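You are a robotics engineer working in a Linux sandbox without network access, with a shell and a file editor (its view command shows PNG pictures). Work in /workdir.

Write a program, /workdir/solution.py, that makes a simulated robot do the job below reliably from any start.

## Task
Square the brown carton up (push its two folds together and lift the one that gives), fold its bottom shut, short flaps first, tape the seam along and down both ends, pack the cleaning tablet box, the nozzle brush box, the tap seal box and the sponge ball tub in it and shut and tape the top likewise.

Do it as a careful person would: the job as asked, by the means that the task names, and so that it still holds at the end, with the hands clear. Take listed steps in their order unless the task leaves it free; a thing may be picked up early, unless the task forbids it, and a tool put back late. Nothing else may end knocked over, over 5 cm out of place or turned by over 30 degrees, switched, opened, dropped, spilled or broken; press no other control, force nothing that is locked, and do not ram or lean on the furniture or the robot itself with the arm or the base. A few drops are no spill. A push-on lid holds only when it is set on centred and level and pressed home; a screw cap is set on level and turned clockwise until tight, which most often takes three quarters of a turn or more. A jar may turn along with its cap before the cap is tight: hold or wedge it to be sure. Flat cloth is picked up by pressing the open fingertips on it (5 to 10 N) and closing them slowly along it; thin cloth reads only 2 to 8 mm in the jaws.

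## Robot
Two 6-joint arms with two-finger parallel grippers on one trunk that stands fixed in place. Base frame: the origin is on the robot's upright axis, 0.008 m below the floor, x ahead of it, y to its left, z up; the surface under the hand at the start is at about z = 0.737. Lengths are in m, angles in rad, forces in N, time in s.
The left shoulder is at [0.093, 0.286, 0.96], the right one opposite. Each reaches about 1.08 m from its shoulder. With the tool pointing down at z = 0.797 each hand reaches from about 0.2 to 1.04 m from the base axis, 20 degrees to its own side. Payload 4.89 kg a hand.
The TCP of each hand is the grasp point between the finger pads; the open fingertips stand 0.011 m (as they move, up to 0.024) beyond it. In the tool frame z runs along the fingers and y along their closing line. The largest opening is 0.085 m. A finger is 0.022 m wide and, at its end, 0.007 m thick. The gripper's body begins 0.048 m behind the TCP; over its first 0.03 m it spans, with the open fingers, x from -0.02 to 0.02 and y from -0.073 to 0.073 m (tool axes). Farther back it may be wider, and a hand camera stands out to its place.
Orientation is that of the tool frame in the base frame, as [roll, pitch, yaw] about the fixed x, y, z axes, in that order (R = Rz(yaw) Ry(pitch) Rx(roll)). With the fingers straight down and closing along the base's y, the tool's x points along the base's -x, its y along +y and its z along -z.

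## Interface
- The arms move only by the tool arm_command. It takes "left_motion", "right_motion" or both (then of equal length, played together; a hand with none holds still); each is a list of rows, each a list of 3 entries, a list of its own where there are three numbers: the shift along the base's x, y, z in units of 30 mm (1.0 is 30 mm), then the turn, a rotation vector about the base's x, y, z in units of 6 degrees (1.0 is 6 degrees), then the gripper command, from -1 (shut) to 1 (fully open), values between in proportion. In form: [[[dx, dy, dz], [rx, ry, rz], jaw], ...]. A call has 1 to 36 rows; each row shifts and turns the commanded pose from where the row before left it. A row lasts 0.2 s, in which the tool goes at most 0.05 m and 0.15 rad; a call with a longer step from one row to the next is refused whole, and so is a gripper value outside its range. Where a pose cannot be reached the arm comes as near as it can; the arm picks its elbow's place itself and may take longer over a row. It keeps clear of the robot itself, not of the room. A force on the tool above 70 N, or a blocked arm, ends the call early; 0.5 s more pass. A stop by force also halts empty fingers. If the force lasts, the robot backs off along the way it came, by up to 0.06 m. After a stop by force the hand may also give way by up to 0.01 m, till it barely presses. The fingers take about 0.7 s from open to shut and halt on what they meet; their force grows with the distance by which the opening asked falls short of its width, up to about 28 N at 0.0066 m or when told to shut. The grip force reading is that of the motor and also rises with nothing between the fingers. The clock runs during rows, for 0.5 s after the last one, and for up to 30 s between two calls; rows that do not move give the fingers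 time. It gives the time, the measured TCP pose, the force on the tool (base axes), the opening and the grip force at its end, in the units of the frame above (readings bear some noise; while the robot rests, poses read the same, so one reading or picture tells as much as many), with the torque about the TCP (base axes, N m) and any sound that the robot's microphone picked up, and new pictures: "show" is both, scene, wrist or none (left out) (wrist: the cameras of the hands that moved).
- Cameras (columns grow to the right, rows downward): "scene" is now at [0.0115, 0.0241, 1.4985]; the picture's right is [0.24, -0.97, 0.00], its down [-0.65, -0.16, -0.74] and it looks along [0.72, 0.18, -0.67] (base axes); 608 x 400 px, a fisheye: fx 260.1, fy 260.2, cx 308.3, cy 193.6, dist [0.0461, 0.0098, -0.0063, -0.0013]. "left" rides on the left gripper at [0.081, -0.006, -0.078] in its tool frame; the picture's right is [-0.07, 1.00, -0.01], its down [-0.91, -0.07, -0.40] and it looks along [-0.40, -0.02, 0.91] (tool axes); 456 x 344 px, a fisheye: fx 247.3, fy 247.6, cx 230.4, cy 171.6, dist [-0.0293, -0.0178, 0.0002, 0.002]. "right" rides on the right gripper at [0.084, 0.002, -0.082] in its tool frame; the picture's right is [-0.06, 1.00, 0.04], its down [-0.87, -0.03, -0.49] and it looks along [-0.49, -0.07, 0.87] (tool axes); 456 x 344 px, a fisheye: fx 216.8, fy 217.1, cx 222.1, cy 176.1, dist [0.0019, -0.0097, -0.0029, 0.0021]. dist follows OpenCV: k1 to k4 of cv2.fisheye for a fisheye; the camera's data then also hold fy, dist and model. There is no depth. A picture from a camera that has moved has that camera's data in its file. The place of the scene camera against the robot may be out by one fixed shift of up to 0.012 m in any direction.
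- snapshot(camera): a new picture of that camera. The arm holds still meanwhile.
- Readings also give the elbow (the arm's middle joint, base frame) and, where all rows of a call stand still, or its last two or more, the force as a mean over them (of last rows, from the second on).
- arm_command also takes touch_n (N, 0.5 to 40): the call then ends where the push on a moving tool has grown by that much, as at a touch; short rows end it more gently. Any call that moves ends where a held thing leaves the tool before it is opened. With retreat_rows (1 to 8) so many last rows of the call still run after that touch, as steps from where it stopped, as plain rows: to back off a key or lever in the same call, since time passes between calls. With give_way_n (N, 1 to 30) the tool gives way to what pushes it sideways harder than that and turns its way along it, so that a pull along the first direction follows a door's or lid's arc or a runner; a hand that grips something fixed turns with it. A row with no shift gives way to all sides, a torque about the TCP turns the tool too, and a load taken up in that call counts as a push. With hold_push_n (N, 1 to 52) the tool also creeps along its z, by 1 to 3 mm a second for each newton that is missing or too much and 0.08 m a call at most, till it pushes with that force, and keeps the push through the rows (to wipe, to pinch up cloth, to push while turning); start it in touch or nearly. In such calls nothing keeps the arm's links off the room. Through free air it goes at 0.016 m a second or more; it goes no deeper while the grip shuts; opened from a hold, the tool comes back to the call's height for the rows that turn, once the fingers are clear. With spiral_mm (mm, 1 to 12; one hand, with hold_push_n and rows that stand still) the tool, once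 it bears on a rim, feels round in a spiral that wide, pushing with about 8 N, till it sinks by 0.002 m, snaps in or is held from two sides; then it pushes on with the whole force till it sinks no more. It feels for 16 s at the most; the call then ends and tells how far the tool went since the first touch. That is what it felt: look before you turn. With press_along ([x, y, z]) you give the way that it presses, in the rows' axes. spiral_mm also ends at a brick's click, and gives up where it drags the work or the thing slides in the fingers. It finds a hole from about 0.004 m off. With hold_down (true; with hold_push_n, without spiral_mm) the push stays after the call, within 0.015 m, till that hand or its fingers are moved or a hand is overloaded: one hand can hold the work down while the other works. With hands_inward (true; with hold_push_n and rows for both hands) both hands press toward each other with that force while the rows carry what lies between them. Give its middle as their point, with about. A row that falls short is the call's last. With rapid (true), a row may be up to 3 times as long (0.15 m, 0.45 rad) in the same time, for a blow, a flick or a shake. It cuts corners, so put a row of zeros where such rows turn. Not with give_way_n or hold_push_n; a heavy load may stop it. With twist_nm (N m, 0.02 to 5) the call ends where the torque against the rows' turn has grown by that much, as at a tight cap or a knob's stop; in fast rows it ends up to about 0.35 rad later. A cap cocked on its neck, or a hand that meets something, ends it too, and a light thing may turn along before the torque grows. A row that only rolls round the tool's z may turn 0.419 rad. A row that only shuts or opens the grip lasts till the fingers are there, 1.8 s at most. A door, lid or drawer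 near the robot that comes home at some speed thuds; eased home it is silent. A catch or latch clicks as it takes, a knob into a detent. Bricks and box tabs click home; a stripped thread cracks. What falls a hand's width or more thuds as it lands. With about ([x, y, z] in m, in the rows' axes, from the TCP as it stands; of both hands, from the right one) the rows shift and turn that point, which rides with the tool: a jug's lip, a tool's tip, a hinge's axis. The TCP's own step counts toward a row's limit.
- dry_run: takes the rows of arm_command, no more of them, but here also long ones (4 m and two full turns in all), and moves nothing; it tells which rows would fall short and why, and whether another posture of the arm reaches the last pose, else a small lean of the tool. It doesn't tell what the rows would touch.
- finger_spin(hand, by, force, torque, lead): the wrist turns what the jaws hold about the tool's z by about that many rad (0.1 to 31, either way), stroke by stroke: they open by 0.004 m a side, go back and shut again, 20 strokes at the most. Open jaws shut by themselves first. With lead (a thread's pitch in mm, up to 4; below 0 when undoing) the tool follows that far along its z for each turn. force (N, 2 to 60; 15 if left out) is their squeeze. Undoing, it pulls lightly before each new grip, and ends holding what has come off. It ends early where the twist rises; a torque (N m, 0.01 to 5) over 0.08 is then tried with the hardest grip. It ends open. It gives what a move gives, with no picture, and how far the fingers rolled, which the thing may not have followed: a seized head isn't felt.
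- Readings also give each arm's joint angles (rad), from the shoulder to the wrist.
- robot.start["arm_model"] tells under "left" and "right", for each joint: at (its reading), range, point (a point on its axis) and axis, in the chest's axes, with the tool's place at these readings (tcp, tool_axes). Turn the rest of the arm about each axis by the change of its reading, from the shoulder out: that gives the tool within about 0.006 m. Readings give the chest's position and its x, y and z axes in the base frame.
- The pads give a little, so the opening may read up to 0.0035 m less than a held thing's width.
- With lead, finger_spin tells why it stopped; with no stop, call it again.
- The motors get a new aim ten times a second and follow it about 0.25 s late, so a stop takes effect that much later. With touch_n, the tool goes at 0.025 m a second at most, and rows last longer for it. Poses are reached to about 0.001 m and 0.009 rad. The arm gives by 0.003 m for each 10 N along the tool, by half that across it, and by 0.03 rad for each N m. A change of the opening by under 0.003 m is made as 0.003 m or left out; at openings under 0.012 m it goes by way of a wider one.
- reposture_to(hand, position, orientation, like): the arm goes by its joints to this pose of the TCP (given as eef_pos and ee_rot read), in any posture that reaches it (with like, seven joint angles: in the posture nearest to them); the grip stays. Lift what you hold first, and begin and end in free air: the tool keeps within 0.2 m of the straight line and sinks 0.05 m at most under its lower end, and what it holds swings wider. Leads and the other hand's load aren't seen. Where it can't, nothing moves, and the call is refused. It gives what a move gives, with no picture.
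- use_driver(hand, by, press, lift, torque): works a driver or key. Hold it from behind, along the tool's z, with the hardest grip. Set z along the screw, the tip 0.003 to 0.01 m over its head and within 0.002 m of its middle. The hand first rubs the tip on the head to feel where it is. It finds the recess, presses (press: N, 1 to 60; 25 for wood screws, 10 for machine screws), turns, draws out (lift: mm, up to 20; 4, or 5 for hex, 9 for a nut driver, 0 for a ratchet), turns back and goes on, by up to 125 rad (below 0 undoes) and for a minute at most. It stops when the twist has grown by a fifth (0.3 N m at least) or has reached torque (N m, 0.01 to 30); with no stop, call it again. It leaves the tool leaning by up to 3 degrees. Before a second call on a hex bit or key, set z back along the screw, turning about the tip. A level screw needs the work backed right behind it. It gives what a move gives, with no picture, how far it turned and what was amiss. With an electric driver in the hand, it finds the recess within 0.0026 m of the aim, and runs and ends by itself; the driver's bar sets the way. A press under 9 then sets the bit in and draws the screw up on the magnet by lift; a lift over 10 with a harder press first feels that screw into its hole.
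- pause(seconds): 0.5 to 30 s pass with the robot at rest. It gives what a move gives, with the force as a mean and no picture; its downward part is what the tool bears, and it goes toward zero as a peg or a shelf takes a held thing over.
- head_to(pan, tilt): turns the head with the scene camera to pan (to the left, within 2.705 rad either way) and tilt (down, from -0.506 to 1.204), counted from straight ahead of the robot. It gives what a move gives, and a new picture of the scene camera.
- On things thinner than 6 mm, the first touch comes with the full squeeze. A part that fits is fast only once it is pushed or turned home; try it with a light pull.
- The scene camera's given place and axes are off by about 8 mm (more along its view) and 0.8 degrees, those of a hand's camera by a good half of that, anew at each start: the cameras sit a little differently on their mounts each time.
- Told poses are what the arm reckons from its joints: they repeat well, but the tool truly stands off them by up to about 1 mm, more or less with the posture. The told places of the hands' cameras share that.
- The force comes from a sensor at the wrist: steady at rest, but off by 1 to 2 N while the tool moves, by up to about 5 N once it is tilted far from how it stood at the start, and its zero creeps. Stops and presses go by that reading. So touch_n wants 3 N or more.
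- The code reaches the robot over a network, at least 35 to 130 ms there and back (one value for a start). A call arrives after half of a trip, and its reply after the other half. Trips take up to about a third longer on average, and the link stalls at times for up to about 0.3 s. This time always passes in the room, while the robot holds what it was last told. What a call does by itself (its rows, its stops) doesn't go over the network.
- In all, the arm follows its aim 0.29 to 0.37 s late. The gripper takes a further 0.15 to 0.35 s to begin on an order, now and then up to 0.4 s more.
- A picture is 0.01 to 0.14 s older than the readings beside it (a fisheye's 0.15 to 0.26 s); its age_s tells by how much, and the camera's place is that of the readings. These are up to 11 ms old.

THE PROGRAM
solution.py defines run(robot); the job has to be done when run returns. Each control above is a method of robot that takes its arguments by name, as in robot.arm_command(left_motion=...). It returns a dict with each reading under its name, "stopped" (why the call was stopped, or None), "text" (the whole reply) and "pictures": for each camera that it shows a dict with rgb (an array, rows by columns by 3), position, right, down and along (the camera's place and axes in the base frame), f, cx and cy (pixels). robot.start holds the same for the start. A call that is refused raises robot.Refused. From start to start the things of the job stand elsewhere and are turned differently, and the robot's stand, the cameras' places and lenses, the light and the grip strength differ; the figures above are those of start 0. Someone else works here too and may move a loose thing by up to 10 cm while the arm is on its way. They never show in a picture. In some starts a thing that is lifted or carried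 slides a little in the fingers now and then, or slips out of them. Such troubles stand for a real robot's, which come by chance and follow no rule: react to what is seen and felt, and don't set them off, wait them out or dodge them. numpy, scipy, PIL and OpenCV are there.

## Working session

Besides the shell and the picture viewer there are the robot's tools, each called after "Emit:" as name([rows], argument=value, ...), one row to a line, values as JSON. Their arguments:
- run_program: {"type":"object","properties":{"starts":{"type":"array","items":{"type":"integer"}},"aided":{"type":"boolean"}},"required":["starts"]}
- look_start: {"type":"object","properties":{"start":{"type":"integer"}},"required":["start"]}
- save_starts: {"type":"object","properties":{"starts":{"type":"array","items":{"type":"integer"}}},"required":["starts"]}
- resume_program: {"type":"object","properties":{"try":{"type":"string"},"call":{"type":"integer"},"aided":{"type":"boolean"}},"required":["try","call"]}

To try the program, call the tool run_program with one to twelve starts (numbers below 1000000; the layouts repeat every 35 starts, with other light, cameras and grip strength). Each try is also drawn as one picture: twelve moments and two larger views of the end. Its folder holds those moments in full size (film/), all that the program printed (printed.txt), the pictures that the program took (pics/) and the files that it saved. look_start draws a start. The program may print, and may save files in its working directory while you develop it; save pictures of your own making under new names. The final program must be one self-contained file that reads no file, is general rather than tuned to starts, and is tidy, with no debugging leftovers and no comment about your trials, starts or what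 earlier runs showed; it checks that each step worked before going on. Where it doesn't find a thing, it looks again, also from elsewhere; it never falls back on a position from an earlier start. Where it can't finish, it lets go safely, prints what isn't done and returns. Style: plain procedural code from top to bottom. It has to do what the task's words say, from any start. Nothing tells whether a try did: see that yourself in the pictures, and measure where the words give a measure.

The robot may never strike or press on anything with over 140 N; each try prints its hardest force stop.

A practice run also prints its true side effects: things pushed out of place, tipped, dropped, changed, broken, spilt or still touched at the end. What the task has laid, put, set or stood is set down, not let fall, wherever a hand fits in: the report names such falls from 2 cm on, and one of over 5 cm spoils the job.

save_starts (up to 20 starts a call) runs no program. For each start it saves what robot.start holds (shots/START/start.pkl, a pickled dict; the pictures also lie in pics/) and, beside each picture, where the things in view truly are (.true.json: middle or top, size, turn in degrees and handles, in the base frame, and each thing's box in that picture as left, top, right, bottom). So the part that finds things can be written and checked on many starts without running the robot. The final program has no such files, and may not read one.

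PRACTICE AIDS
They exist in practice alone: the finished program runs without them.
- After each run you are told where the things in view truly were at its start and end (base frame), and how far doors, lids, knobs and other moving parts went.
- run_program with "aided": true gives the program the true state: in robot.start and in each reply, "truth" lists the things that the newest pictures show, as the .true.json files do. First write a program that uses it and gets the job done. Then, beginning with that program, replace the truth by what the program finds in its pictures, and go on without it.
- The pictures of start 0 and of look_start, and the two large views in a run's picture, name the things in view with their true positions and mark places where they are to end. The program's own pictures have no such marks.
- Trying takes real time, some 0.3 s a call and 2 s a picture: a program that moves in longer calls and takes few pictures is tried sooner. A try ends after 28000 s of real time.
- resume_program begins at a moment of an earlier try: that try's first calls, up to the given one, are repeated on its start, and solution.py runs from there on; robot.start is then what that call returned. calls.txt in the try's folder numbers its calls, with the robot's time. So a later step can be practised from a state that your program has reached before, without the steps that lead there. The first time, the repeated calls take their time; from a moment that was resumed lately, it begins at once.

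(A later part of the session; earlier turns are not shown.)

```bash
cd /workdir && cat src/a_core.py src/b_things.py
```

```text
import math
from contextlib import contextmanager

import cv2
import numpy as np
from scipy.ndimage import distance_transform_edt
from scipy.spatial.transform import Rotation

HANDS = ("left", "right")
SIDE = {"left": -1, "right": 1}
X, Y, Z = np.eye(3)
DOWN = np.diag([1.0, -1, -1, 1])
OPEN = 0.085
FINGERTIPS = np.array([0.011, 0.007])  # Half the width and half the thickness of the shut fingers' end.

# What the program knows as it goes: the robot, its last readings and aims, and the things found.
now = {}
chance = np.random.default_rng(0)


# ---------------------------------------------------------------- geometry

def vec(*values):
    return np.array(values, float)


def unit(v):
    return np.asarray(v, float) / np.linalg.norm(v, axis=-1, keepdims=True)


def shift(*offset):
    """The 4x4 shift by a vector or by x, y and z. Like turn, it gives an array of poses for an array of values."""
    offset = np.stack(np.broadcast_arrays(*offset), -1) if len(offset) == 3 else np.asarray(offset[0], float)
    pose = np.zeros(offset.shape[:-1] + (4, 4)) + np.eye(4)
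    pose[..., :3, 3] = offset
    return pose


def turn(axis, degrees):
    """The 4x4 turn about an axis."""
    x, y, z = unit(axis)
    cross = np.array([[0, -z, y, 0], [z, 0, -x, 0], [-y, x, 0, 0], [0, 0, 0, 0]])
    angle = np.radians(degrees)[..., None, None]
    return np.eye(4) + np.sin(angle) * cross + (1 - np.cos(angle)) * (cross @ cross)


def sin(degrees):
    return np.sin(np.radians(degrees))


def cos(degrees):
    return np.cos(np.radians(degrees))


def frame(point, z_axis, x_hint):
    """The pose at a point with this z axis and with its x axis as near to the hint as may be."""
    z = unit(z_axis)
    x = unit(x_hint - z * np.dot(x_hint, z))
    pose = shift(point)
    pose[:3, :3] = np.column_stack([x, np.cross(z, x), z])
    return pose


def inverse(pose):
    return np.linalg.inv(pose)


def apply(pose, points):
    """Points given in a frame, or in each of an array of frames, as seen from outside it."""
    points = np.asarray(points, float)
    return points @ np.swapaxes(pose[..., :3, :3], -1, -2) + (pose[..., None, :3, 3] if points.ndim > 1 else pose[..., :3, 3])


def heading(direction):
    return math.degrees(math.atan2(direction[1], direction[0]))


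def wrap(degrees, period=360):
    return (degrees + period / 2) % period - period / 2


def step_between(a, b):
    """The shift and the rotation vector, in base axes, from one pose to another."""
    return b[:3, 3] - a[:3, 3], Rotation.from_matrix(b[:3, :3] @ a[:3, :3].T).as_rotvec()


def stepped(pose, offset, rotation):
    moved = shift(pose[:3, 3] + offset)
    moved[:3, :3] = Rotation.from_rotvec(rotation).as_matrix() @ pose[:3, :3]
    return moved


def blend(a, b, share):
    offset, rotation = step_between(a, b)
    return stepped(a, offset * share, rotation * share)


# ---------------------------------------------------------------- arm model
# The right arm is the mirror image of the left one, so both are worked out as a left arm.

ARM_FOOT = vec(0.06, 0.42, 0.9602)
UPPER_ARM, FOREARM, WRIST_ASIDE, WRIST_AHEAD, WRIST_TO_TCP = 0.425, 0.392, 0.134, 0.1, 0.242
JOINT_LOW = vec(-2.967, -1.658, 0.035, -1.152, 0.15, -3.054)
JOINT_HIGH = vec(2.967, 1.955, 2.72, 4.765, 2.65, 3.054)


def mirror_of(hand):
    return vec(1, 1 if hand == "left" else -1, 1)


def solve_joints(hand, poses):
    """Joint angles (elbow up) for an array of tool poses, and how much reach is left at each."""
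    m = mirror_of(hand)
    axes = poses[:, :3, :3] * m[:, None] * m
    centre = poses[:, :3, 3] * m - WRIST_TO_TCP * axes[:, :, 2] - ARM_FOOT
    radius = np.hypot(centre[:, 0], centre[:, 1])
    aside = np.arcsin(np.minimum(WRIST_ASIDE / radius, 1))
    swing = np.arctan2(centre[:, 1], centre[:, 0]) + aside
    c, s = np.cos(swing)[:, None], np.sin(swing)[:, None]
    axes = axes * vec(-1, 1, -1)
    ahead, left, up = c * axes[:, 0] + s * axes[:, 1], c * axes[:, 1] - s * axes[:, 0], axes[:, 2]
    pitch = np.arctan2(ahead[:, 2], up[:, 2])
    out = radius * np.cos(aside) - WRIST_AHEAD * np.cos(pitch)
    high = centre[:, 2] + WRIST_AHEAD * np.sin(pitch)
    span = np.hypot(out, high)
    elbow = np.arccos(np.clip((span ** 2 - UPPER_ARM ** 2 - FOREARM ** 2) / (2 * UPPER_ARM * FOREARM), -1, 1))
    lift = np.arctan2(out, high) - np.arctan2(FOREARM * np.sin(elbow), UPPER_ARM + FOREARM * np.cos(elbow))
    joints = np.column_stack([-swing, lift, elbow, (lift + elbow - pitch + 1.33) % (2 * np.pi) - 1.33,
                              np.arccos(np.clip(left[:, 2], -1, 1)), np.arctan2(left[:, 0], left[:, 1])])
    return joints, np.minimum(UPPER_ARM + FOREARM - span, radius - WRIST_ASIDE - 0.02)


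def arm_skeleton(joints):
    """Directions and joint places of a left arm, for an array of joint angles."""
    q = joints[:, :, None]
    ahead = np.cos(q[:, 0]) * X - np.sin(q[:, 0]) * Y
    inward = np.cross(ahead, Z)
    elbow = ARM_FOOT + UPPER_ARM * (np.sin(q[:, 1]) * ahead + np.cos(q[:, 1]) * Z)
    slope = q[:, 1] + q[:, 2]
    wrist = elbow + FOREARM * (np.sin(slope) * ahead + np.cos(slope) * Z)
    link = np.cos(slope - q[:, 3]) * ahead - np.sin(slope - q[:, 3]) * Z
    tool = np.cos(q[:, 4]) * inward + np.sin(q[:, 4]) * np.cross(link, inward)
    knuckle = wrist + WRIST_ASIDE * inward
    return inward, link, tool, elbow, wrist, knuckle, knuckle + WRIST_AHEAD * link


def tool_poses(hand, joints):
    _, link, tool, _, _, _, centre = arm_skeleton(joints)
    roll = joints[:, 5:]
    x = np.sin(roll) * np.cross(tool, link) - np.cos(roll) * link
    m = mirror_of(hand)
    poses = np.tile(np.eye(4), (len(joints), 1, 1))
    poses[:, :3] = np.stack([x * m, np.cross(tool * m, x * m), tool * m, (centre + WRIST_TO_TCP * tool) * m], -1)
    return poses


def arm_balls(hand, joints):
    """Balls that cover the links, for an array of joint angles: their middles and their radii."""
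    inward, link, tool, elbow, wrist, knuckle, centre = arm_skeleton(joints)
    rods = [(0.86 * ARM_FOOT + 0.14 * elbow + 0.145 * inward, 0.17 * ARM_FOOT + 0.83 * elbow + 0.145 * inward, 0.063, 6),
            (ARM_FOOT + 0.16 * inward, 0.05 * ARM_FOOT + 0.95 * elbow + 0.16 * inward, 0.08, 2),
            (elbow - 0.005 * inward, elbow + 0.09 * inward, 0.06, 3),
            (elbow + 0.007 * inward, 0.1 * elbow + 0.9 * wrist + 0.007 * inward, 0.046, 10),
            (wrist - 0.01 * inward, wrist, 0.063, 1),
            (wrist - 0.028 * inward, knuckle, 0.045, 5),
            (knuckle - 0.02 * link, centre, 0.043, 4),
            (centre - 0.025 * tool, centre + 0.13 * tool, 0.043, 5)]
    middles = [a + (b - a) * share for a, b, _, count in rods for share in np.linspace(0, 1, count)]
    radii = [radius for _, _, radius, count in rods for _ in range(count)]
    return np.stack(middles, 1) * mirror_of(hand), np.array(radii)


def box_distance(points, pose, low, high):
    """Signed distance from points to a box that spans low..high in the given frame."""
    x, y, z = np.moveaxis(np.abs(apply(inverse(pose @ shift((high + low) / 2)), points)) - (high - low) / 2, -1, 0)
    outside = np.sqrt(np.maximum(x, 0) ** 2 + np.maximum(y, 0) ** 2 + np.maximum(z, 0) ** 2)
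    return outside + np.minimum(np.maximum(np.maximum(x, y), z), 0)


# ---------------------------------------------------------------- moving

def begin(robot):
    now.clear()
    now.update({"robot": robot, "reading": robot.start, "aim": {}, "gap": {}, "load": dict.fromkeys(HANDS), "held": None,
                "things": {}, "left out": (), "packed": {}, "mounts": dict.fromkeys(CAMERAS, np.eye(4)), "doubt": 0.03})
    now["shapes"] = {"carton": vec(2, *[0] * 8), "gun": vec(), "leaflet": vec(), **{name: vec(*SIZES[name]) / 2 for name in GOODS}}
    for hand in HANDS:
        now["aim"][hand] = measured(hand)
        now["gap"][hand] = min(opening(hand), OPEN)


def measured(hand):
    pose = shift(now["reading"][hand + "_eef_pos"])
    pose[:3, :3] = Rotation.from_euler("xyz", now["reading"][hand + "_ee_rot"]).as_matrix()
    return pose


def aim(hand):
    return now["aim"][hand].copy()


def force(hand):
    return vec(*now["reading"][hand + "_wrist_force"])


def opening(hand):
    return now["reading"][hand + "_gripper_width"]


def squeeze(hand):
    return now["reading"][hand + "_finger_force"]


def joints_of(hand):
    return np.delete(vec(*now["reading"][hand + "_joint angles"]), 2)


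def fill_in(starts, routes, stride, swing):
    """Splits the routes of one or both hands into equally many small steps."""
    steps = {hand: [] for hand in routes}
    last = dict(starts)
    for index in range(max(len(route) for route in routes.values())):
        goals = {hand: route[min(index, len(route) - 1)] for hand, route in routes.items()}
        legs = {hand: step_between(last[hand], goals[hand]) for hand in routes}
        length = max(max(np.linalg.norm(offset) / stride, np.linalg.norm(rotation) / swing)
                     for offset, rotation in legs.values())
        count = max(1, math.ceil(length - 1e-6))
        for hand, (offset, rotation) in legs.items():
            steps[hand] += [stepped(last[hand], offset * k / count, rotation * k / count) for k in range(1, count + 1)]
        last.update(goals)
    return steps


def play(routes, speed=0.2, spin=0.65, **options):
    """Moves the hands through their poses (speed in m/s, spin in rad/s). Returns whether a touch that was asked for ended it."""
    steps = fill_in(now["aim"], routes, speed * 0.2, spin * 0.2)
    leader = next(iter(steps))
    for first in range(0, len(steps[leader]), 36):
        motions = {}
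        for hand, poses in steps.items():
            rows = motions[hand + "_motion"] = []
            for pose in poses[first:first + 36]:
                offset, rotation = step_between(now["aim"][hand], pose)
                rows.append([(offset / 0.03).tolist(), (np.degrees(rotation) / 6).tolist(),
                             float(2 * now["gap"][hand] / OPEN - 1)])
                now["aim"][hand] = pose
        now["reading"] = now["robot"].arm_command(**motions, **options)
        why = now["reading"]["stopped"] or ("out of reach" if "out of reach" in now["reading"]["text"] else None)
        if why:
            touched = "as much as was asked" in why
            now["aim"].update({hand: measured(hand) for hand in (steps if touched else HANDS)})
            if touched:
                return True
            if "left the tool" not in why or any(now["load"][hand] and f"{hand} hand" in why for hand in HANDS):
                raise RuntimeError(f"a move was cut short: {why}")
            reached = first + np.abs(np.array(steps[leader][first:first + 36]) - aim(leader)).sum((1, 2)).argmin()
            return play({hand: poses[reached:] for hand, poses in steps.items()}, speed, spin, **options)
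    return False


def set_gaps(**gaps):
    """Opens or shuts the jaws to these widths and waits for them."""
    now["gap"].update(gaps)
    play({hand: [aim(hand)] * 3 for hand in gaps})


def feel(hand):
    """The force on the resting hand, as a mean over a moment."""
    now["reading"] = now["robot"].pause(seconds=0.5)
    return force(hand)


def press(hand, direction, newtons, give, free, reach):
    """Edges the hand along a direction till it pushes with that force. Returns how far it went.

    Give is how far hand and work yield for each newton, and free is the force that the hand felt before it touched."""
    gone = 0.0
    for _ in range(8):
        missing = newtons - (free - feel(hand)) @ direction
        if -2 - 0.2 * newtons < missing < 0.2 * newtons:
            return gone
        gone += missing * give
        if abs(gone) > reach:
            break
        play({hand: [shift(missing * give * direction) @ aim(hand)]}, speed=0.03)
    raise RuntimeError(f"the {hand} hand feels nothing where it should press")


# ---------------------------------------------------------------- the things
# Table frame: the origin is the near right corner of its top, x runs to the back and y to the left.
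# Carton frame: the origin is its middle, x runs to the fold that gives, y to the top flaps and z to the back wall.
# Lid frame: the origin is the middle of the standing carton's upper end, x runs along its length and z up.
# Gun frame: the origin is its middle, x runs to the nose and z along the roll's axle.
# A thing's model is an array of blocks, and a block is the 4x4 map of the cube from -1 to 1.

TABLE_DEPTH, TABLE_WIDTH, TABLE_HEIGHT = 0.80, 0.85, 0.731
PARTITION_LOW, PARTITION_HIGH = vec(0.285, -0.132, -0.7), vec(1.2, -0.012, 0.63)

LENGTH, WIDTH, HEIGHT, FLAP, BOARD = 0.22, 0.15, 0.101, 0.0757, 0.0035
HALF = vec(LENGTH / 2 + BOARD, HEIGHT / 2 + FLAP, WIDTH / 2 + BOARD)
SHUT = HEIGHT / 2 + BOARD
BOTTOM, TOP = -1, 1

ROLLER, GUN_HEIGHT = vec(0.1415, -0.0505, 0), 0.029
GUN_BALLS = np.array([(0.036 + 0.028 * cos(a), 0.009 + 0.028 * sin(a), 0, 0.033) for a in range(0, 360, 60)]
                     + [(x, -0.017, 0, 0.018) for x in (-0.14, -0.11, -0.08)]
                     + [(0.135, -0.045, 0, 0.028), (0.1, -0.03, 0, 0.028)])
BOXES = {"gun": np.array([[(-0.018, -0.045, -0.029), (0.09, 0.063, 0.029)], [(0.05, -0.063, -0.029), (0.154, -0.01, 0.029)],
                          [(-0.153, -0.029, -0.029), (0, -0.005, 0.018)]]),
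         "leaflet": np.array([[(0.05 * k, -0.22, 0), (0.2, 0.22, 0.09 * (k + 1))] for k in range(3)])}

SEALS, TABLETS, TUB, BRUSHES = GOODS = "tap seal box", "cleaning tablet box", "sponge ball tub", "nozzle brush box"
SIZES = {SEALS: (0.064, 0.048, 0.026), TABLETS: (0.096, 0.052, 0.032), TUB: (0.049, 0.049, 0.036), BRUSHES: (0.124, 0.036, 0.026)}


def flaps(end, long):
    """Where two opposite flaps are among the carton's folds: the angle between its walls, then how far each flap is shut."""
    return 1 + 4 * (end == TOP) + 2 * long + np.arange(2)


def carton_boards(angles):
    """The four walls and the eight flaps as boxes: their frames, their low corners and their high corners."""
    slant = WIDTH / 2 * vec(cos(angles[0]), 0, sin(angles[0]))
    walls = (shift(np.array([-LENGTH / 2 * X, LENGTH / 2 * X, -slant, slant])) @ turn(Y, vec(-angles[0], 180 - angles[0], 180, 0))
             @ shift(0, 0, BOARD / 2))
    half = np.repeat([(WIDTH, HEIGHT - 2 * BOARD, BOARD), (LENGTH, HEIGHT, BOARD)], 2, 0) / 2
    hinges = [walls @ turn(Z, 90 - 90 * end) @ shift(half * Y) @ turn(X, -angles[flaps(end, False)[0]:][:4]) for end in (BOTTOM, TOP)]
    wide = half * (X + Z) - BOARD * X
    return np.concatenate([walls, *hinges]), np.concatenate([-half, -wide, -wide]), np.concatenate([half, *[wide + FLAP * Y] * 2])


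def blocks(frames, lows, highs):
    lows, highs = np.atleast_2d(lows, highs)
    return frames @ shift((lows + highs) / 2) * np.insert((highs - lows) / 2, 3, 1, 1)[:, None]


def drum(x, y, radius, bottom, top):
    half = radius * vec(0.997, 0.1313, 0)
    return blocks(shift(x, y, 0) @ turn(Z, np.arange(0, 180, 15)), bottom * Z - half, top * Z + half)


def corners(model):
    return apply(model, 2 * np.array(list(np.ndindex(2, 2, 2))) - 1)


def model_of(name, shape):
    """The blocks of a thing in its own frame. Its shape is the carton's folds, or half the size of one of the goods."""
    if name == "carton":
        return blocks(*carton_boards(shape))
    if name == "leaflet":
        return blocks(turn(Y, 29.5), (0, -0.21, 0), (0.002, 0.21, 0.307))
    if name == "gun":
        return np.concatenate([drum(0.036, 0.01, 0.053, -0.023, 0.025), drum(0.036, 0.01, 0.038, 0, 0.026),
                               blocks(np.eye(4), (-0.152, -0.027, -0.014), (-0.0225, -0.007, 0.015))])
    if name == TUB:
        radius, _, top = shape
        return np.concatenate([drum(0, 0, radius, top - 0.008, top), drum(0, 0, 0.79 * radius, 0, top + 0.0008),
                               drum(0, 0, radius - 0.004, -top, top - 0.004)])
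    return blocks(np.eye(4), -shape, shape)


def note(name, pose):
    """Notes where a thing is, and the boxes that it fills."""
    points = corners(model_of(name, now["shapes"][name]))
    now["things"][name] = pose, BOXES.get(name, [(points.min((0, 1)), points.max((0, 1)))])


def folds(which):
    return now["shapes"]["carton"][which]


def with_folds(which, angle):
    angles = now["shapes"]["carton"].copy()
    angles[which] = angle
    return angles


def note_folds(which, angle):
    now["shapes"]["carton"] = with_folds(which, angle)
    note("carton", place_of("carton"))


def place_of(name):
    return now["things"][name][0]


def on_table(x, y, yaw, height=0.0):
    return now["table"] @ shift(x, y, height) @ turn(Z, yaw)


def table_place(name):
    """Where a thing is in the table frame: x, y, yaw and height."""
    pose = inverse(now["table"]) @ place_of(name)
    return pose[0, 3], pose[1, 3], heading(pose[:3, 0]), pose[2, 3]


def lid_frame():
    pose = place_of("carton")
    return frame(pose[:3, 3] + SHUT * Z, Z, pose[:3, 0] * np.sign(pose[:3, 0] @ now["stand"][:3, 0]))


def shut_box(lid, top=0.0):
    return lid, vec(-HALF[0], -HALF[2], -HALF[1] - SHUT), vec(HALF[0], HALF[2], top)


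def lies_near(pose, goal, distance, degrees):
    offset, rotation = step_between(pose, goal)
    return np.linalg.norm(offset) < distance and np.linalg.norm(rotation) < math.radians(degrees)
```

```bash
cd /workdir && cat src/c_plan.py src/c_see.py
```

```text
# ---------------------------------------------------------------- keeping clear

ARM_BALLS, HAND_BALLS = 36, 13
ROOM_WANTED, ROOM_NEEDED = 0.04, 0.01
EITHER = (-1, 1, 1)


def hand_balls(gap):
    """Balls that cover the gripper and its camera, in the tool frame: rows of x, y, z and radius."""
    tip, half = fingertip(gap), gap / 2
    side = [(half + 0.002, tip - 0.009, 0.009), (half + 0.004, tip - 0.026, 0.011), (half + 0.014, tip - 0.05, 0.018),
            (0.05 + 0.1 * gap, -0.065 - 0.2 * gap, 0.016), (0.034 + 0.3 * gap, -0.048 - 0.15 * gap, 0.016)]
    return np.array([(0, sign * y, z, r) for y, z, r in side for sign in (1, -1)]
                    + [(0, 0, -0.088, 0.04), (0.086, 0, -0.09, 0.024), (0.055, 0, -0.105, 0.015)])


def fingertip(gap):
    """How far the fingertips stand beyond the TCP at this opening."""
    return math.sqrt(0.05715 ** 2 - (gap / 2 - 0.0054) ** 2) - 0.0327


def body_balls(hand, poses, joints, gap, load=None):
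    """The balls of arm, hand and load; a load is its pose in the tool frame and its own balls."""
    parts = [(poses, hand_balls(gap))] + ([(poses @ load[0], load[1])] if load else [])
    middles, radii = zip(arm_balls(hand, joints), *[(apply(pose, balls[:, :3]), balls[:, 3]) for pose, balls in parts])
    return np.concatenate(middles, 1), np.concatenate(radii)


def furniture():
    """The table, the partition, the wall, the robot's trunk, neck and head, and the counter beyond the partition.

    Each is a box: frame, low corner, high corner. The near ones are larger while the cameras are in doubt."""
    table, doubt = now["table"], now["doubt"]
    return [(table, vec(0, 0, -0.05), vec(TABLE_DEPTH, TABLE_WIDTH, 0)),
            (table, PARTITION_LOW - doubt, PARTITION_HIGH + doubt),
            (table, vec(-2, TABLE_WIDTH + 0.02 - doubt, -1), vec(2, 2, 2)),
            (np.eye(4), vec(-0.1, -0.55, 0.7), vec(0.165, 0.55, 0.795)),
            (np.eye(4), vec(-0.2, -0.08, 0.7), vec(-0.045, 0.08, 1.58)),
            (np.eye(4), vec(-0.15, -0.09, 1.465), vec(0.04, 0.09, 1.6)),
            (table, vec(0.37, -2, -0.7), vec(1.2, -0.13, 0.28))]


@contextmanager
def leaving_out(*names):
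    """For a while these things, which the hands are to touch, are obstacles to the arms alone."""
    before = now["left out"]
    now["left out"] = before + names
    try:
        yield
    finally:
        now["left out"] = before


def other(hand):
    return HANDS[hand == "left"]


def hand_on(side):
    return HANDS[int(side > 0)]


def standing_balls(hand):
    middles, radii = body_balls(hand, measured(hand)[None], joints_of(hand)[None], now["gap"][hand], now["load"][hand])
    return middles[0], radii


def loose_things(left_out=False):
    return [(pose, *box) for name, (pose, boxes) in now["things"].items() if (name in now["left out"]) == left_out for box in boxes]


def ball_distance(first, second):
    """For each posture, the distance of each ball of one set to the nearest of another."""
    (a, a_radii), (b, b_radii) = first, second
    squares = (a ** 2).sum(-1)[..., None] + (b ** 2).sum(-1)[..., None, :] - 2 * a @ np.swapaxes(b, -1, -2)
    return (np.sqrt(np.abs(squares)) - b_radii).min(-1) - a_radii


def room_around(hand, balls, boxes):
    """For each posture, the distance of each ball to the boxes and to its own arm."""
    middles, radii = balls
    foot = np.broadcast_to((ARM_FOOT - np.outer([0, 0.1], Z)) * mirror_of(hand), (len(middles), 2, 3))
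    trunk = np.concatenate([foot, middles[:, :20]], 1), np.r_[0.082, 0.082, np.maximum(radii[:20], 0.055)]
    room = np.min([box_distance(middles, *box) for box in boxes], 0) - radii
    room[:, 35:] = np.minimum(room[:, 35:], ball_distance((middles[:, 35:], radii[35:]), trunk))
    return room


def clearance(hand, joints, boxes, neighbour):
    balls = body_balls(hand, tool_poses(hand, joints), joints, now["gap"][hand], now["load"][hand])
    return np.minimum(room_around(hand, balls, boxes), ball_distance(balls, neighbour))


def rate(routes, gaps, loads=None, work=()):
    """The room to spare (m) at each moment of many candidate motions; routes hold the poses by candidate and moment.

    A hand may come closer to the things on the table than its arm, and its fingertips may touch table and work."""
    spare, balls = {}, {}
    shape = np.broadcast_shapes(*[route.shape[:-2] for route in routes.values()])

    def listed(pose, *rest):
        return np.broadcast_to(pose, shape + (4, 4)).reshape(-1, 4, 4), *rest

    work = [listed(*box) for box in work]
    loads = {hand: listed(*load) for hand, load in (loads or {}).items()}
    for hand, route in routes.items():
        poses, = listed(route)
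        joints, reach = solve_joints(hand, poses)
        middles, radii = balls[hand] = body_balls(hand, poses, joints, gaps[hand], loads.get(hand))
        of_arm = np.arange(len(radii)) < ARM_BALLS
        blunt = (radii > 0.012) & (np.arange(len(radii)) < ARM_BALLS + HAND_BALLS)
        to_things = np.min([box_distance(middles, *box) for box in loose_things()], 0) - radii
        for box in loose_things(left_out=True):
            to_things[:, :27] = np.minimum(to_things[:, :27], box_distance(middles[:, :27], *box) - radii[:27])
        to_work = np.min([box_distance(middles, *box) for box in [furniture()[0], *work]], 0) - radii
        spare[hand, "room"] = room_around(hand, balls[hand], furniture()[1:]).min(1)
        spare[hand, "shoulder"] = ball_distance(balls[hand], (ARM_FOOT[None] * mirror_of(other(hand)), 0.17)).min(1)
        spare[hand, "things"] = ROOM_NEEDED + np.where(of_arm, to_things - 0.005, 2.5 * to_things).min(1)
        spare[hand, "work"] = ROOM_NEEDED + np.where(of_arm, 1.5 * to_work, 3 * to_work + 0.009)[:, blunt].min(1)
        spare[hand, "reach"] = ROOM_NEEDED + 1.5 * reach
        spare[hand, "joints"] = ROOM_NEEDED + 0.25 * np.minimum(joints - JOINT_LOW, JOINT_HIGH - joints).min(1)
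        leaps = np.abs(np.diff(joints.reshape(shape + (6,)), axis=1, prepend=joints[::shape[1], None])).max(-1)
        spare[hand, "leaps"] = 0.2 * (2 - leaps.ravel())
    if len(balls) == 2:
        spare["both", "arms"] = ball_distance(*balls.values()).min(1) + 0.005
    now["spare"] = now.get("spare", [])[-5:] + [spare]
    return np.min(list(spare.values()), 0).reshape(shape)


def rate_either(side, route, gap):
    """Rates a motion of one hand, the left or the right one by the sign of side."""
    return np.where(side < 0, *[rate({hand: route}, {hand: gap}) for hand in HANDS])


def search(rating, **ranges):
    """The settings that leave most room, and that room. Each is (least, best liked, most), or EITHER for a sign.

    The rating takes each setting as a column of candidates."""
    low, liked, high = np.array(list(ranges.values()), float).T
    signs = np.array([span is EITHER for span in ranges.values()])

    def judge(tries):
        tries = np.where(signs, np.where(tries < 0, -1, 1), np.clip(tries, low, high))
        spare = np.vstack([rating(**dict(zip(ranges, batch.T[..., None]))) for batch in np.array_split(tries, 1 + len(tries) // 100)])
        short = np.maximum(ROOM_WANTED - spare, 0)
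        return tries, short.max(1) + short.mean(1) + 0.003 * (((tries - liked) / (high - low)) ** 2).sum(1), spare.min(1)

    def evolve(count):
        tries, costs, spare = judge(np.vstack([liked, chance.uniform(low, high, (count, len(low)))]))
        for _ in range(5 + len(low)):
            best = costs.argsort()[:20]
            tries, costs, spare = tries[best], costs[best], spare[best]
            parent, a, b = chance.integers(0, [[10], [20], [20]], (3, 80))
            mixed = tries[parent] + 0.55 * (tries[a] - tries[b]) + chance.normal(0, 0.03, (80, len(low))) * (high - low)
            new = judge(np.where(chance.random(mixed.shape) < 0.06, chance.uniform(low, high, mixed.shape), mixed))
            tries, costs, spare = (np.concatenate(pair) for pair in zip((tries, costs, spare), new))
        return costs.min(), dict(zip(ranges, tries[costs.argmin()])), spare[costs.argmin()]

    found = evolve(70 * len(low))
    for effort in (150, 300):
        if found[2] < 0.025:
            found = min(found, evolve(effort * len(low)), key=lambda result: result[0])
    return found[1:]


def choose(what, rating, **ranges):
    chosen, spare = search(rating, **ranges)
    if spare < ROOM_NEEDED:
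        raise RuntimeError(f"there is no room to {what}")
    return chosen


def joint_line(a, b):
    count = math.ceil(np.abs((b - a) * vec(1, 1, 0.7, 0.45, 0.45, 0.3)).max() / 0.035)
    return np.linspace(a, b, count + 2)


def find_way(hand, start, goal, boxes, margin, attempts):
    """A chain of postures from start to goal that keeps the margin (two random trees, then short cuts), or None."""
    neighbour = standing_balls(other(hand))
    ends = np.array([start, goal])
    room = clearance(hand, ends, boxes, neighbour) - 0.003
    spare = np.where(np.arange(room.shape[1]) < ARM_BALLS, room[:, :ARM_BALLS].min(1)[:, None], room.min(1)[:, None])
    if spare[1, 0] < 0:
        return None

    def free(a, b):
        line = joint_line(a, b)
        needed = (spare + 0.06 * np.abs(line[:, None] - ends).max(-1, keepdims=True)).min(1)
        slopes = np.cumsum(line[:, 1:4] * vec(1, 1, -1), 1) + vec(0, 0, np.pi / 2)
        return ((np.sin(slopes) @ vec(UPPER_ARM, FOREARM, WRIST_AHEAD) > 0.07).all()
                and (clearance(hand, line, boxes, neighbour) > np.minimum(needed, margin)).all())

    if free(start, goal):
        return [start, goal]
    low, high = JOINT_LOW + 0.1, JOINT_HIGH - 0.1
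    low[0], high[0], low[2] = -1.7, 1.7, 0.4
    trees = [[[start]], [[goal]]]
    for attempt in range(attempts):
        spread = 0.6 + attempt % 1200 / 600
        target = chance.uniform(np.maximum(ends.min(0) - spread, low), np.minimum(ends.max(0) + spread, high))
        grown, waiting = trees[attempt % 2], trees[1 - attempt % 2]
        branch = min(grown, key=lambda chain: np.linalg.norm(chain[-1] - target))
        target = branch[-1] + (target - branch[-1]) * min(1, chance.uniform(0.3, 1) / np.linalg.norm(target - branch[-1]))
        if not free(branch[-1], target):
            continue
        grown.append(branch + [target])
        partner = min(waiting, key=lambda chain: np.linalg.norm(chain[-1] - target))
        if free(target, partner[-1]):
            chain = (grown[-1] + partner[::-1])[::1 - 2 * (attempt % 2)]
            for _ in range(25):
                chain = [p for a, b in zip(chain, chain[1:]) for p in (a, (a + b) / 2)] + [goal] if len(chain) < 6 else chain
                first, last = sorted(chance.choice(len(chain), 2, replace=False))
                if free(chain[first], chain[last]):
                    chain = chain[:first + 1] + chain[last:]
            return chain
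    return None


def travel(hand, pose, speed=0.24, spin=0.7):
    """Takes the hand to a pose through free air, round everything that is known."""
    start = joints_of(hand)
    goal, reach = solve_joints(hand, pose[None])
    if reach[0] < 0 or (goal < JOINT_LOW).any() or (goal > JOINT_HIGH).any():
        raise RuntimeError(f"the {hand} hand cannot reach where it has to go")
    boxes = furniture() + loose_things()
    chain = find_way(hand, start, goal[0], boxes, 0.035, 1200) or find_way(hand, start, goal[0], boxes, 0.018, 6000)
    if chain is None:
        raise RuntimeError(f"the {hand} hand has no free way to where it has to go")
    postures = np.vstack([joint_line(a, b)[1:] for a, b in zip(chain, chain[1:])])
    play({hand: tool_poses(hand, postures)}, speed, spin)


def make_way(hand, poses):
    """Takes a hand that is not needed away from the table's middle and from these poses of the other hand."""
    def pose(azimuth, radius, height):
        return (shift(ARM_FOOT * mirror_of(hand)) @ turn(Z, SIDE[hand] * azimuth) @ shift(radius, 0, height)
                @ frame((0, 0, 0), -Z, SIDE[hand] * Y))

    def rating(parked):
        bench = (now["table"], vec(-0.1, 0.2, 0), vec(0.4, 0.65, 0.5))
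        balls = body_balls(hand, parked[:, 0], solve_joints(hand, parked[:, 0])[0], now["gap"][hand])
        apart = ball_distance(balls, (middles.reshape(-1, 3), np.tile(radii, len(poses)))).min(1, keepdims=True)
        return np.hstack([0.005 + 0.35 * apart, rate({hand: parked}, now["gap"], work=[bench])])

    poses = np.array(poses)
    middles, radii = body_balls(other(hand), poses, solve_joints(other(hand), poses)[0], OPEN)
    if rating(aim(hand)[None, None]).min() < 0.03:
        travel(hand, pose(**choose("make way", lambda **settings: rating(pose(**settings)),
                                   azimuth=(-70, -10, 75), radius=(0.3, 0.36, 0.5), height=(0.05, 0.2, 0.42))))


def travel_both(goals):
    """Takes both hands to their poses, first the one whose goal the other arm is farther from."""
    def room(hand):
        joints, _ = solve_joints(hand, goals[hand][None])
        return ball_distance(body_balls(hand, goals[hand][None], joints, now["gap"][hand]), standing_balls(other(hand))).min()

    first = max(HANDS, key=room)
    if room(first) < 0.025:
        make_way(other(first), [goals[first]])
    travel(first, goals[first])
    travel(other(first), goals[other(first)])


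# ---------------------------------------------------------------- cameras

CAMERAS = ("scene", *HANDS)


def prepared(camera, picture):
    """A picture with its camera's pose as told, its colours as logarithms and the balls of the arms as they stand."""
    balls = [body_balls(hand, measured(hand)[None], joints_of(hand)[None], opening(hand)) for hand in HANDS]
    return dict(picture, camera=camera, told=frame(picture["position"], picture["along"], vec(*picture["right"])),
                tones=np.log(cv2.GaussianBlur(picture["rgb"] + np.float32(12), (0, 0), 0.7)),
                balls=(np.vstack([middles[0] for middles, _ in balls]), np.hstack([radii for _, radii in balls])))


def take_pictures(*cameras):
    now["reading"] = now["robot"].pause(seconds=0.5)
    return [prepared(camera, now["robot"].snapshot(camera=camera)["pictures"][camera]) for camera in cameras]


def into_camera(picture):
    return inverse(picture["told"] @ now["mounts"][picture["camera"]])


def project(picture, points):
    """The pixels of points given in the camera's frame, and which of them lie in the picture."""
    radius = np.hypot(points[..., 0], points[..., 1]) + 1e-12
    angle = np.arctan2(radius, points[..., 2])
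    bent = angle * np.polyval([*picture["dist"][::-1], 1], np.minimum(angle, 1.3) ** 2)
    pixels = points[..., :2] * (bent / radius)[..., None] * (picture["f"], picture["fy"]) + (picture["cx"], picture["cy"])
    size = vec(*picture["rgb"].shape[1::-1])
    return pixels.astype(np.float32), ((pixels > 1) & (pixels < size - 2)).all(-1) & (bent * picture["f"] < 0.485 * size[0])


def sample(picture, image, points):
    """What an image made from the picture shows at a 2D array of points in the camera's frame, and which of them it shows."""
    pixels, inside = project(picture, points)
    return cv2.remap(image, pixels, None, cv2.INTER_LINEAR, borderMode=cv2.BORDER_REPLICATE), inside


def in_sight(picture, points):
    """Which points, given in the camera's frame, lie in the picture and not behind an arm."""
    middles, radii = apply(into_camera(picture), picture["balls"][0]), picture["balls"][1] + 0.004
    distance, along = np.linalg.norm(middles, axis=1), unit(points) @ middles.T
    hidden = (distance ** 2 - along ** 2 < radii ** 2) & (along > 0.05) & (along - radii < np.linalg.norm(points, axis=-1)[..., None])
    return project(picture, points)[1] & ~hidden.any(-1)


# ---------------------------------------------------------------- fitting models to the edges in pictures

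EDGE_AXIS, _, _, EDGE_RANK = np.array(list(np.ndindex(3, 2, 2, 24))).T
EDGE_POINTS = 2 * np.array([np.roll([(0.5 + 0.618 * rank) % 1, a, b], axis) for axis, a, b, rank in np.ndindex(3, 2, 2, 24)]) - 1
SCAN = 60  # So many pixels to each side of a model's edge are searched.


def cast(model, rays):
    """For rays from the origin: the block that each meets first, how far away that is, and the normal there."""
    back, each = inverse(model), np.arange(len(rays))
    pace = back[:, :3, :3] @ rays.T + 1e-12
    enter = (-np.sign(pace) - back[:, :3, 3:]) / pace
    first = enter.max(1)
    depth = np.where((first > 0) & (first < (enter + 2 / np.abs(pace)).min(1)), first, 9)
    which = depth.argmin(0)
    return np.where(depth.min(0) < 9, which, -1), depth.min(0), unit(back[which, enter[which, :, each].argmax(1), :3])


def outline(model, scenery, spacing):
    """The points on a model's edges that look like edges from the origin, and that the scenery does not hide.

    For each: its block, its place on the cube, the direction across the edge, and on which side (1, -1 or 0) the table shows,
    which is the scenery's first block."""
    owner, k = np.nonzero(spacing * (EDGE_RANK + 0.5) < 2 * np.linalg.norm(model[:, :3, :3], axis=1)[:, EDGE_AXIS])
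    spots = np.insert(EDGE_POINTS[k], 3, 1, 1)[..., None]
    points = (model[owner] @ spots)[:, :3, 0]
    across = unit(np.cross(points, model[owner, :3, EDGE_AXIS[k]]))
    rays = [unit(points + side * 0.0002 * across) for side in (1, -1)]
    which, depth, normal = zip(*[cast(np.concatenate([model, scenery]), side) for side in rays])
    step = ((rays[0] * depth[0][:, None] - rays[1] * depth[1][:, None]) * normal[0]).sum(1)
    seen = (((np.abs(step) > 0.0007) | (np.abs((normal[0] * normal[1]).sum(1)) < 0.9))
            & (np.abs(np.minimum(*depth) - np.linalg.norm(points, axis=1)) < 0.003))
    return owner[seen], spots[seen], across[seen], (1 * (which[0] == len(model)) - (which[1] == len(model)))[seen]


def edge_clues(picture, models, scenery):
    """Scans the picture across the edges of the first model. The others are that model with each of its values nudged.

    For each point: how far the nudges move it, the size of a pixel, its weight, and for each pixel of its scan
    the place and the clearness (0 to 1) of the nearest edge."""
    owner, spots, across, table_side = outline(models[0], into_camera(picture) @ scenery, 0.008)
    points = (models[:, owner] @ spots)[..., :3, 0]
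    seen = in_sight(picture, points[0])
    if not seen.any():
        return None
    (points, *nudged), across, table_side = points[:, seen], across[seen], table_side[seen]
    pixel = np.linalg.norm(points, axis=1, keepdims=True) / picture["f"]
    line = points[:, None] + np.arange(-SCAN - 2, SCAN + 3)[:, None] * (pixel * across)[:, None]
    aside = (pixel * np.cross(unit(points), across))[:, None]
    tones, inside = zip(*[sample(picture, picture["tones"], line + k * aside) for k in (-2, 0, 2)])
    change = np.gradient(np.mean(tones, 0), axis=1)
    slope = np.linalg.norm(change, axis=-1)
    before, middle, after = slope[:, 1:-3], slope[:, 2:-2], slope[:, 3:-1]
    likely = np.all(inside, 0) & ((table_side[:, None, None] * change).max(-1) >= 0) & (slope > 0.03)
    peaks = likely[:, 2:-2] & (middle > before) & (middle >= after)
    places = np.arange(-SCAN, SCAN + 1) + (after - before) / np.where(peaks, 4 * middle - 2 * (before + after), 1)
    nearest = tuple(distance_transform_edt(~peaks, sampling=(1000, 1), return_distances=False, return_indices=True))
    clearness = (middle ** 2 / (middle ** 2 + 0.06 ** 2))[nearest] * peaks.any(1, keepdims=True)
    return ((nudged - points) * across).sum(-1).T / pixel, pixel[:, 0], 0.4 + 0.6 * np.abs(table_side), places[nearest], clearness


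def fit(pictures, as_seen, spreads, scenery):
    """Finds the values, each about its spread from zero at the most, for which a model's edges lie on those in the pictures.

    as_seen gives the model in the frame of a picture's camera.
    Returns the values and, for each, the share of the edges it depends on that the pictures bear out."""
    count = len(spreads)
    values, nudges = np.zeros(count), 0.01 * np.eye(count + 1, count, -1)
    for scatter, share in ((2, 1), (2, 1), (2, 0.35), (1, 0.35), (0.1, 1)):
        clues = [edge_clues(picture, np.array([as_seen(v * spreads, picture) for v in values + nudges]), scenery) for picture in pictures]
        if not any(clues):
            return values * spreads, np.zeros(count)
        moves, pixel, weight, places, clearness = map(np.concatenate, zip(*filter(None, clues)))
        slopes, trust = 100 * moves, 0.2 * weight / (0.4 + (0.0007 / pixel) ** 2)
        tries = np.clip(150000 // len(pixel), 60, 500), count
        steps = chance.normal(0, np.linspace([0], [scatter], tries[0]), tries) * (chance.random(tries) < share)
        for slack in (0.006, 0.004, 0.003, 0.002, 0.0015, 0.001, 0.001):
            offsets = steps @ slopes.T
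            at = np.arange(len(pixel)), np.clip(np.rint(offsets), -SCAN, SCAN).astype(int) + SCAN
            misses = places[at] - offsets
            agreement = clearness[at] * np.exp(-0.5 * misses ** 2 / (1 + (slack / pixel) ** 2))
            pull = (agreement * trust * misses) @ slopes - steps - values
            steps += np.linalg.solve(((agreement * trust)[:, None] * slopes.T) @ slopes + np.eye(count), pull[..., None])[..., 0]
        best = (agreement @ weight - ((steps + values) ** 2).sum(1)).argmax()
        values = values + steps[best]
    bearing = np.abs(slopes) * pixel[:, None]
    bearing *= weight[:, None] / (bearing.max(0) + 1e-9)
    return values * spreads, agreement[best] @ bearing / (bearing.sum(0) + 1)
```

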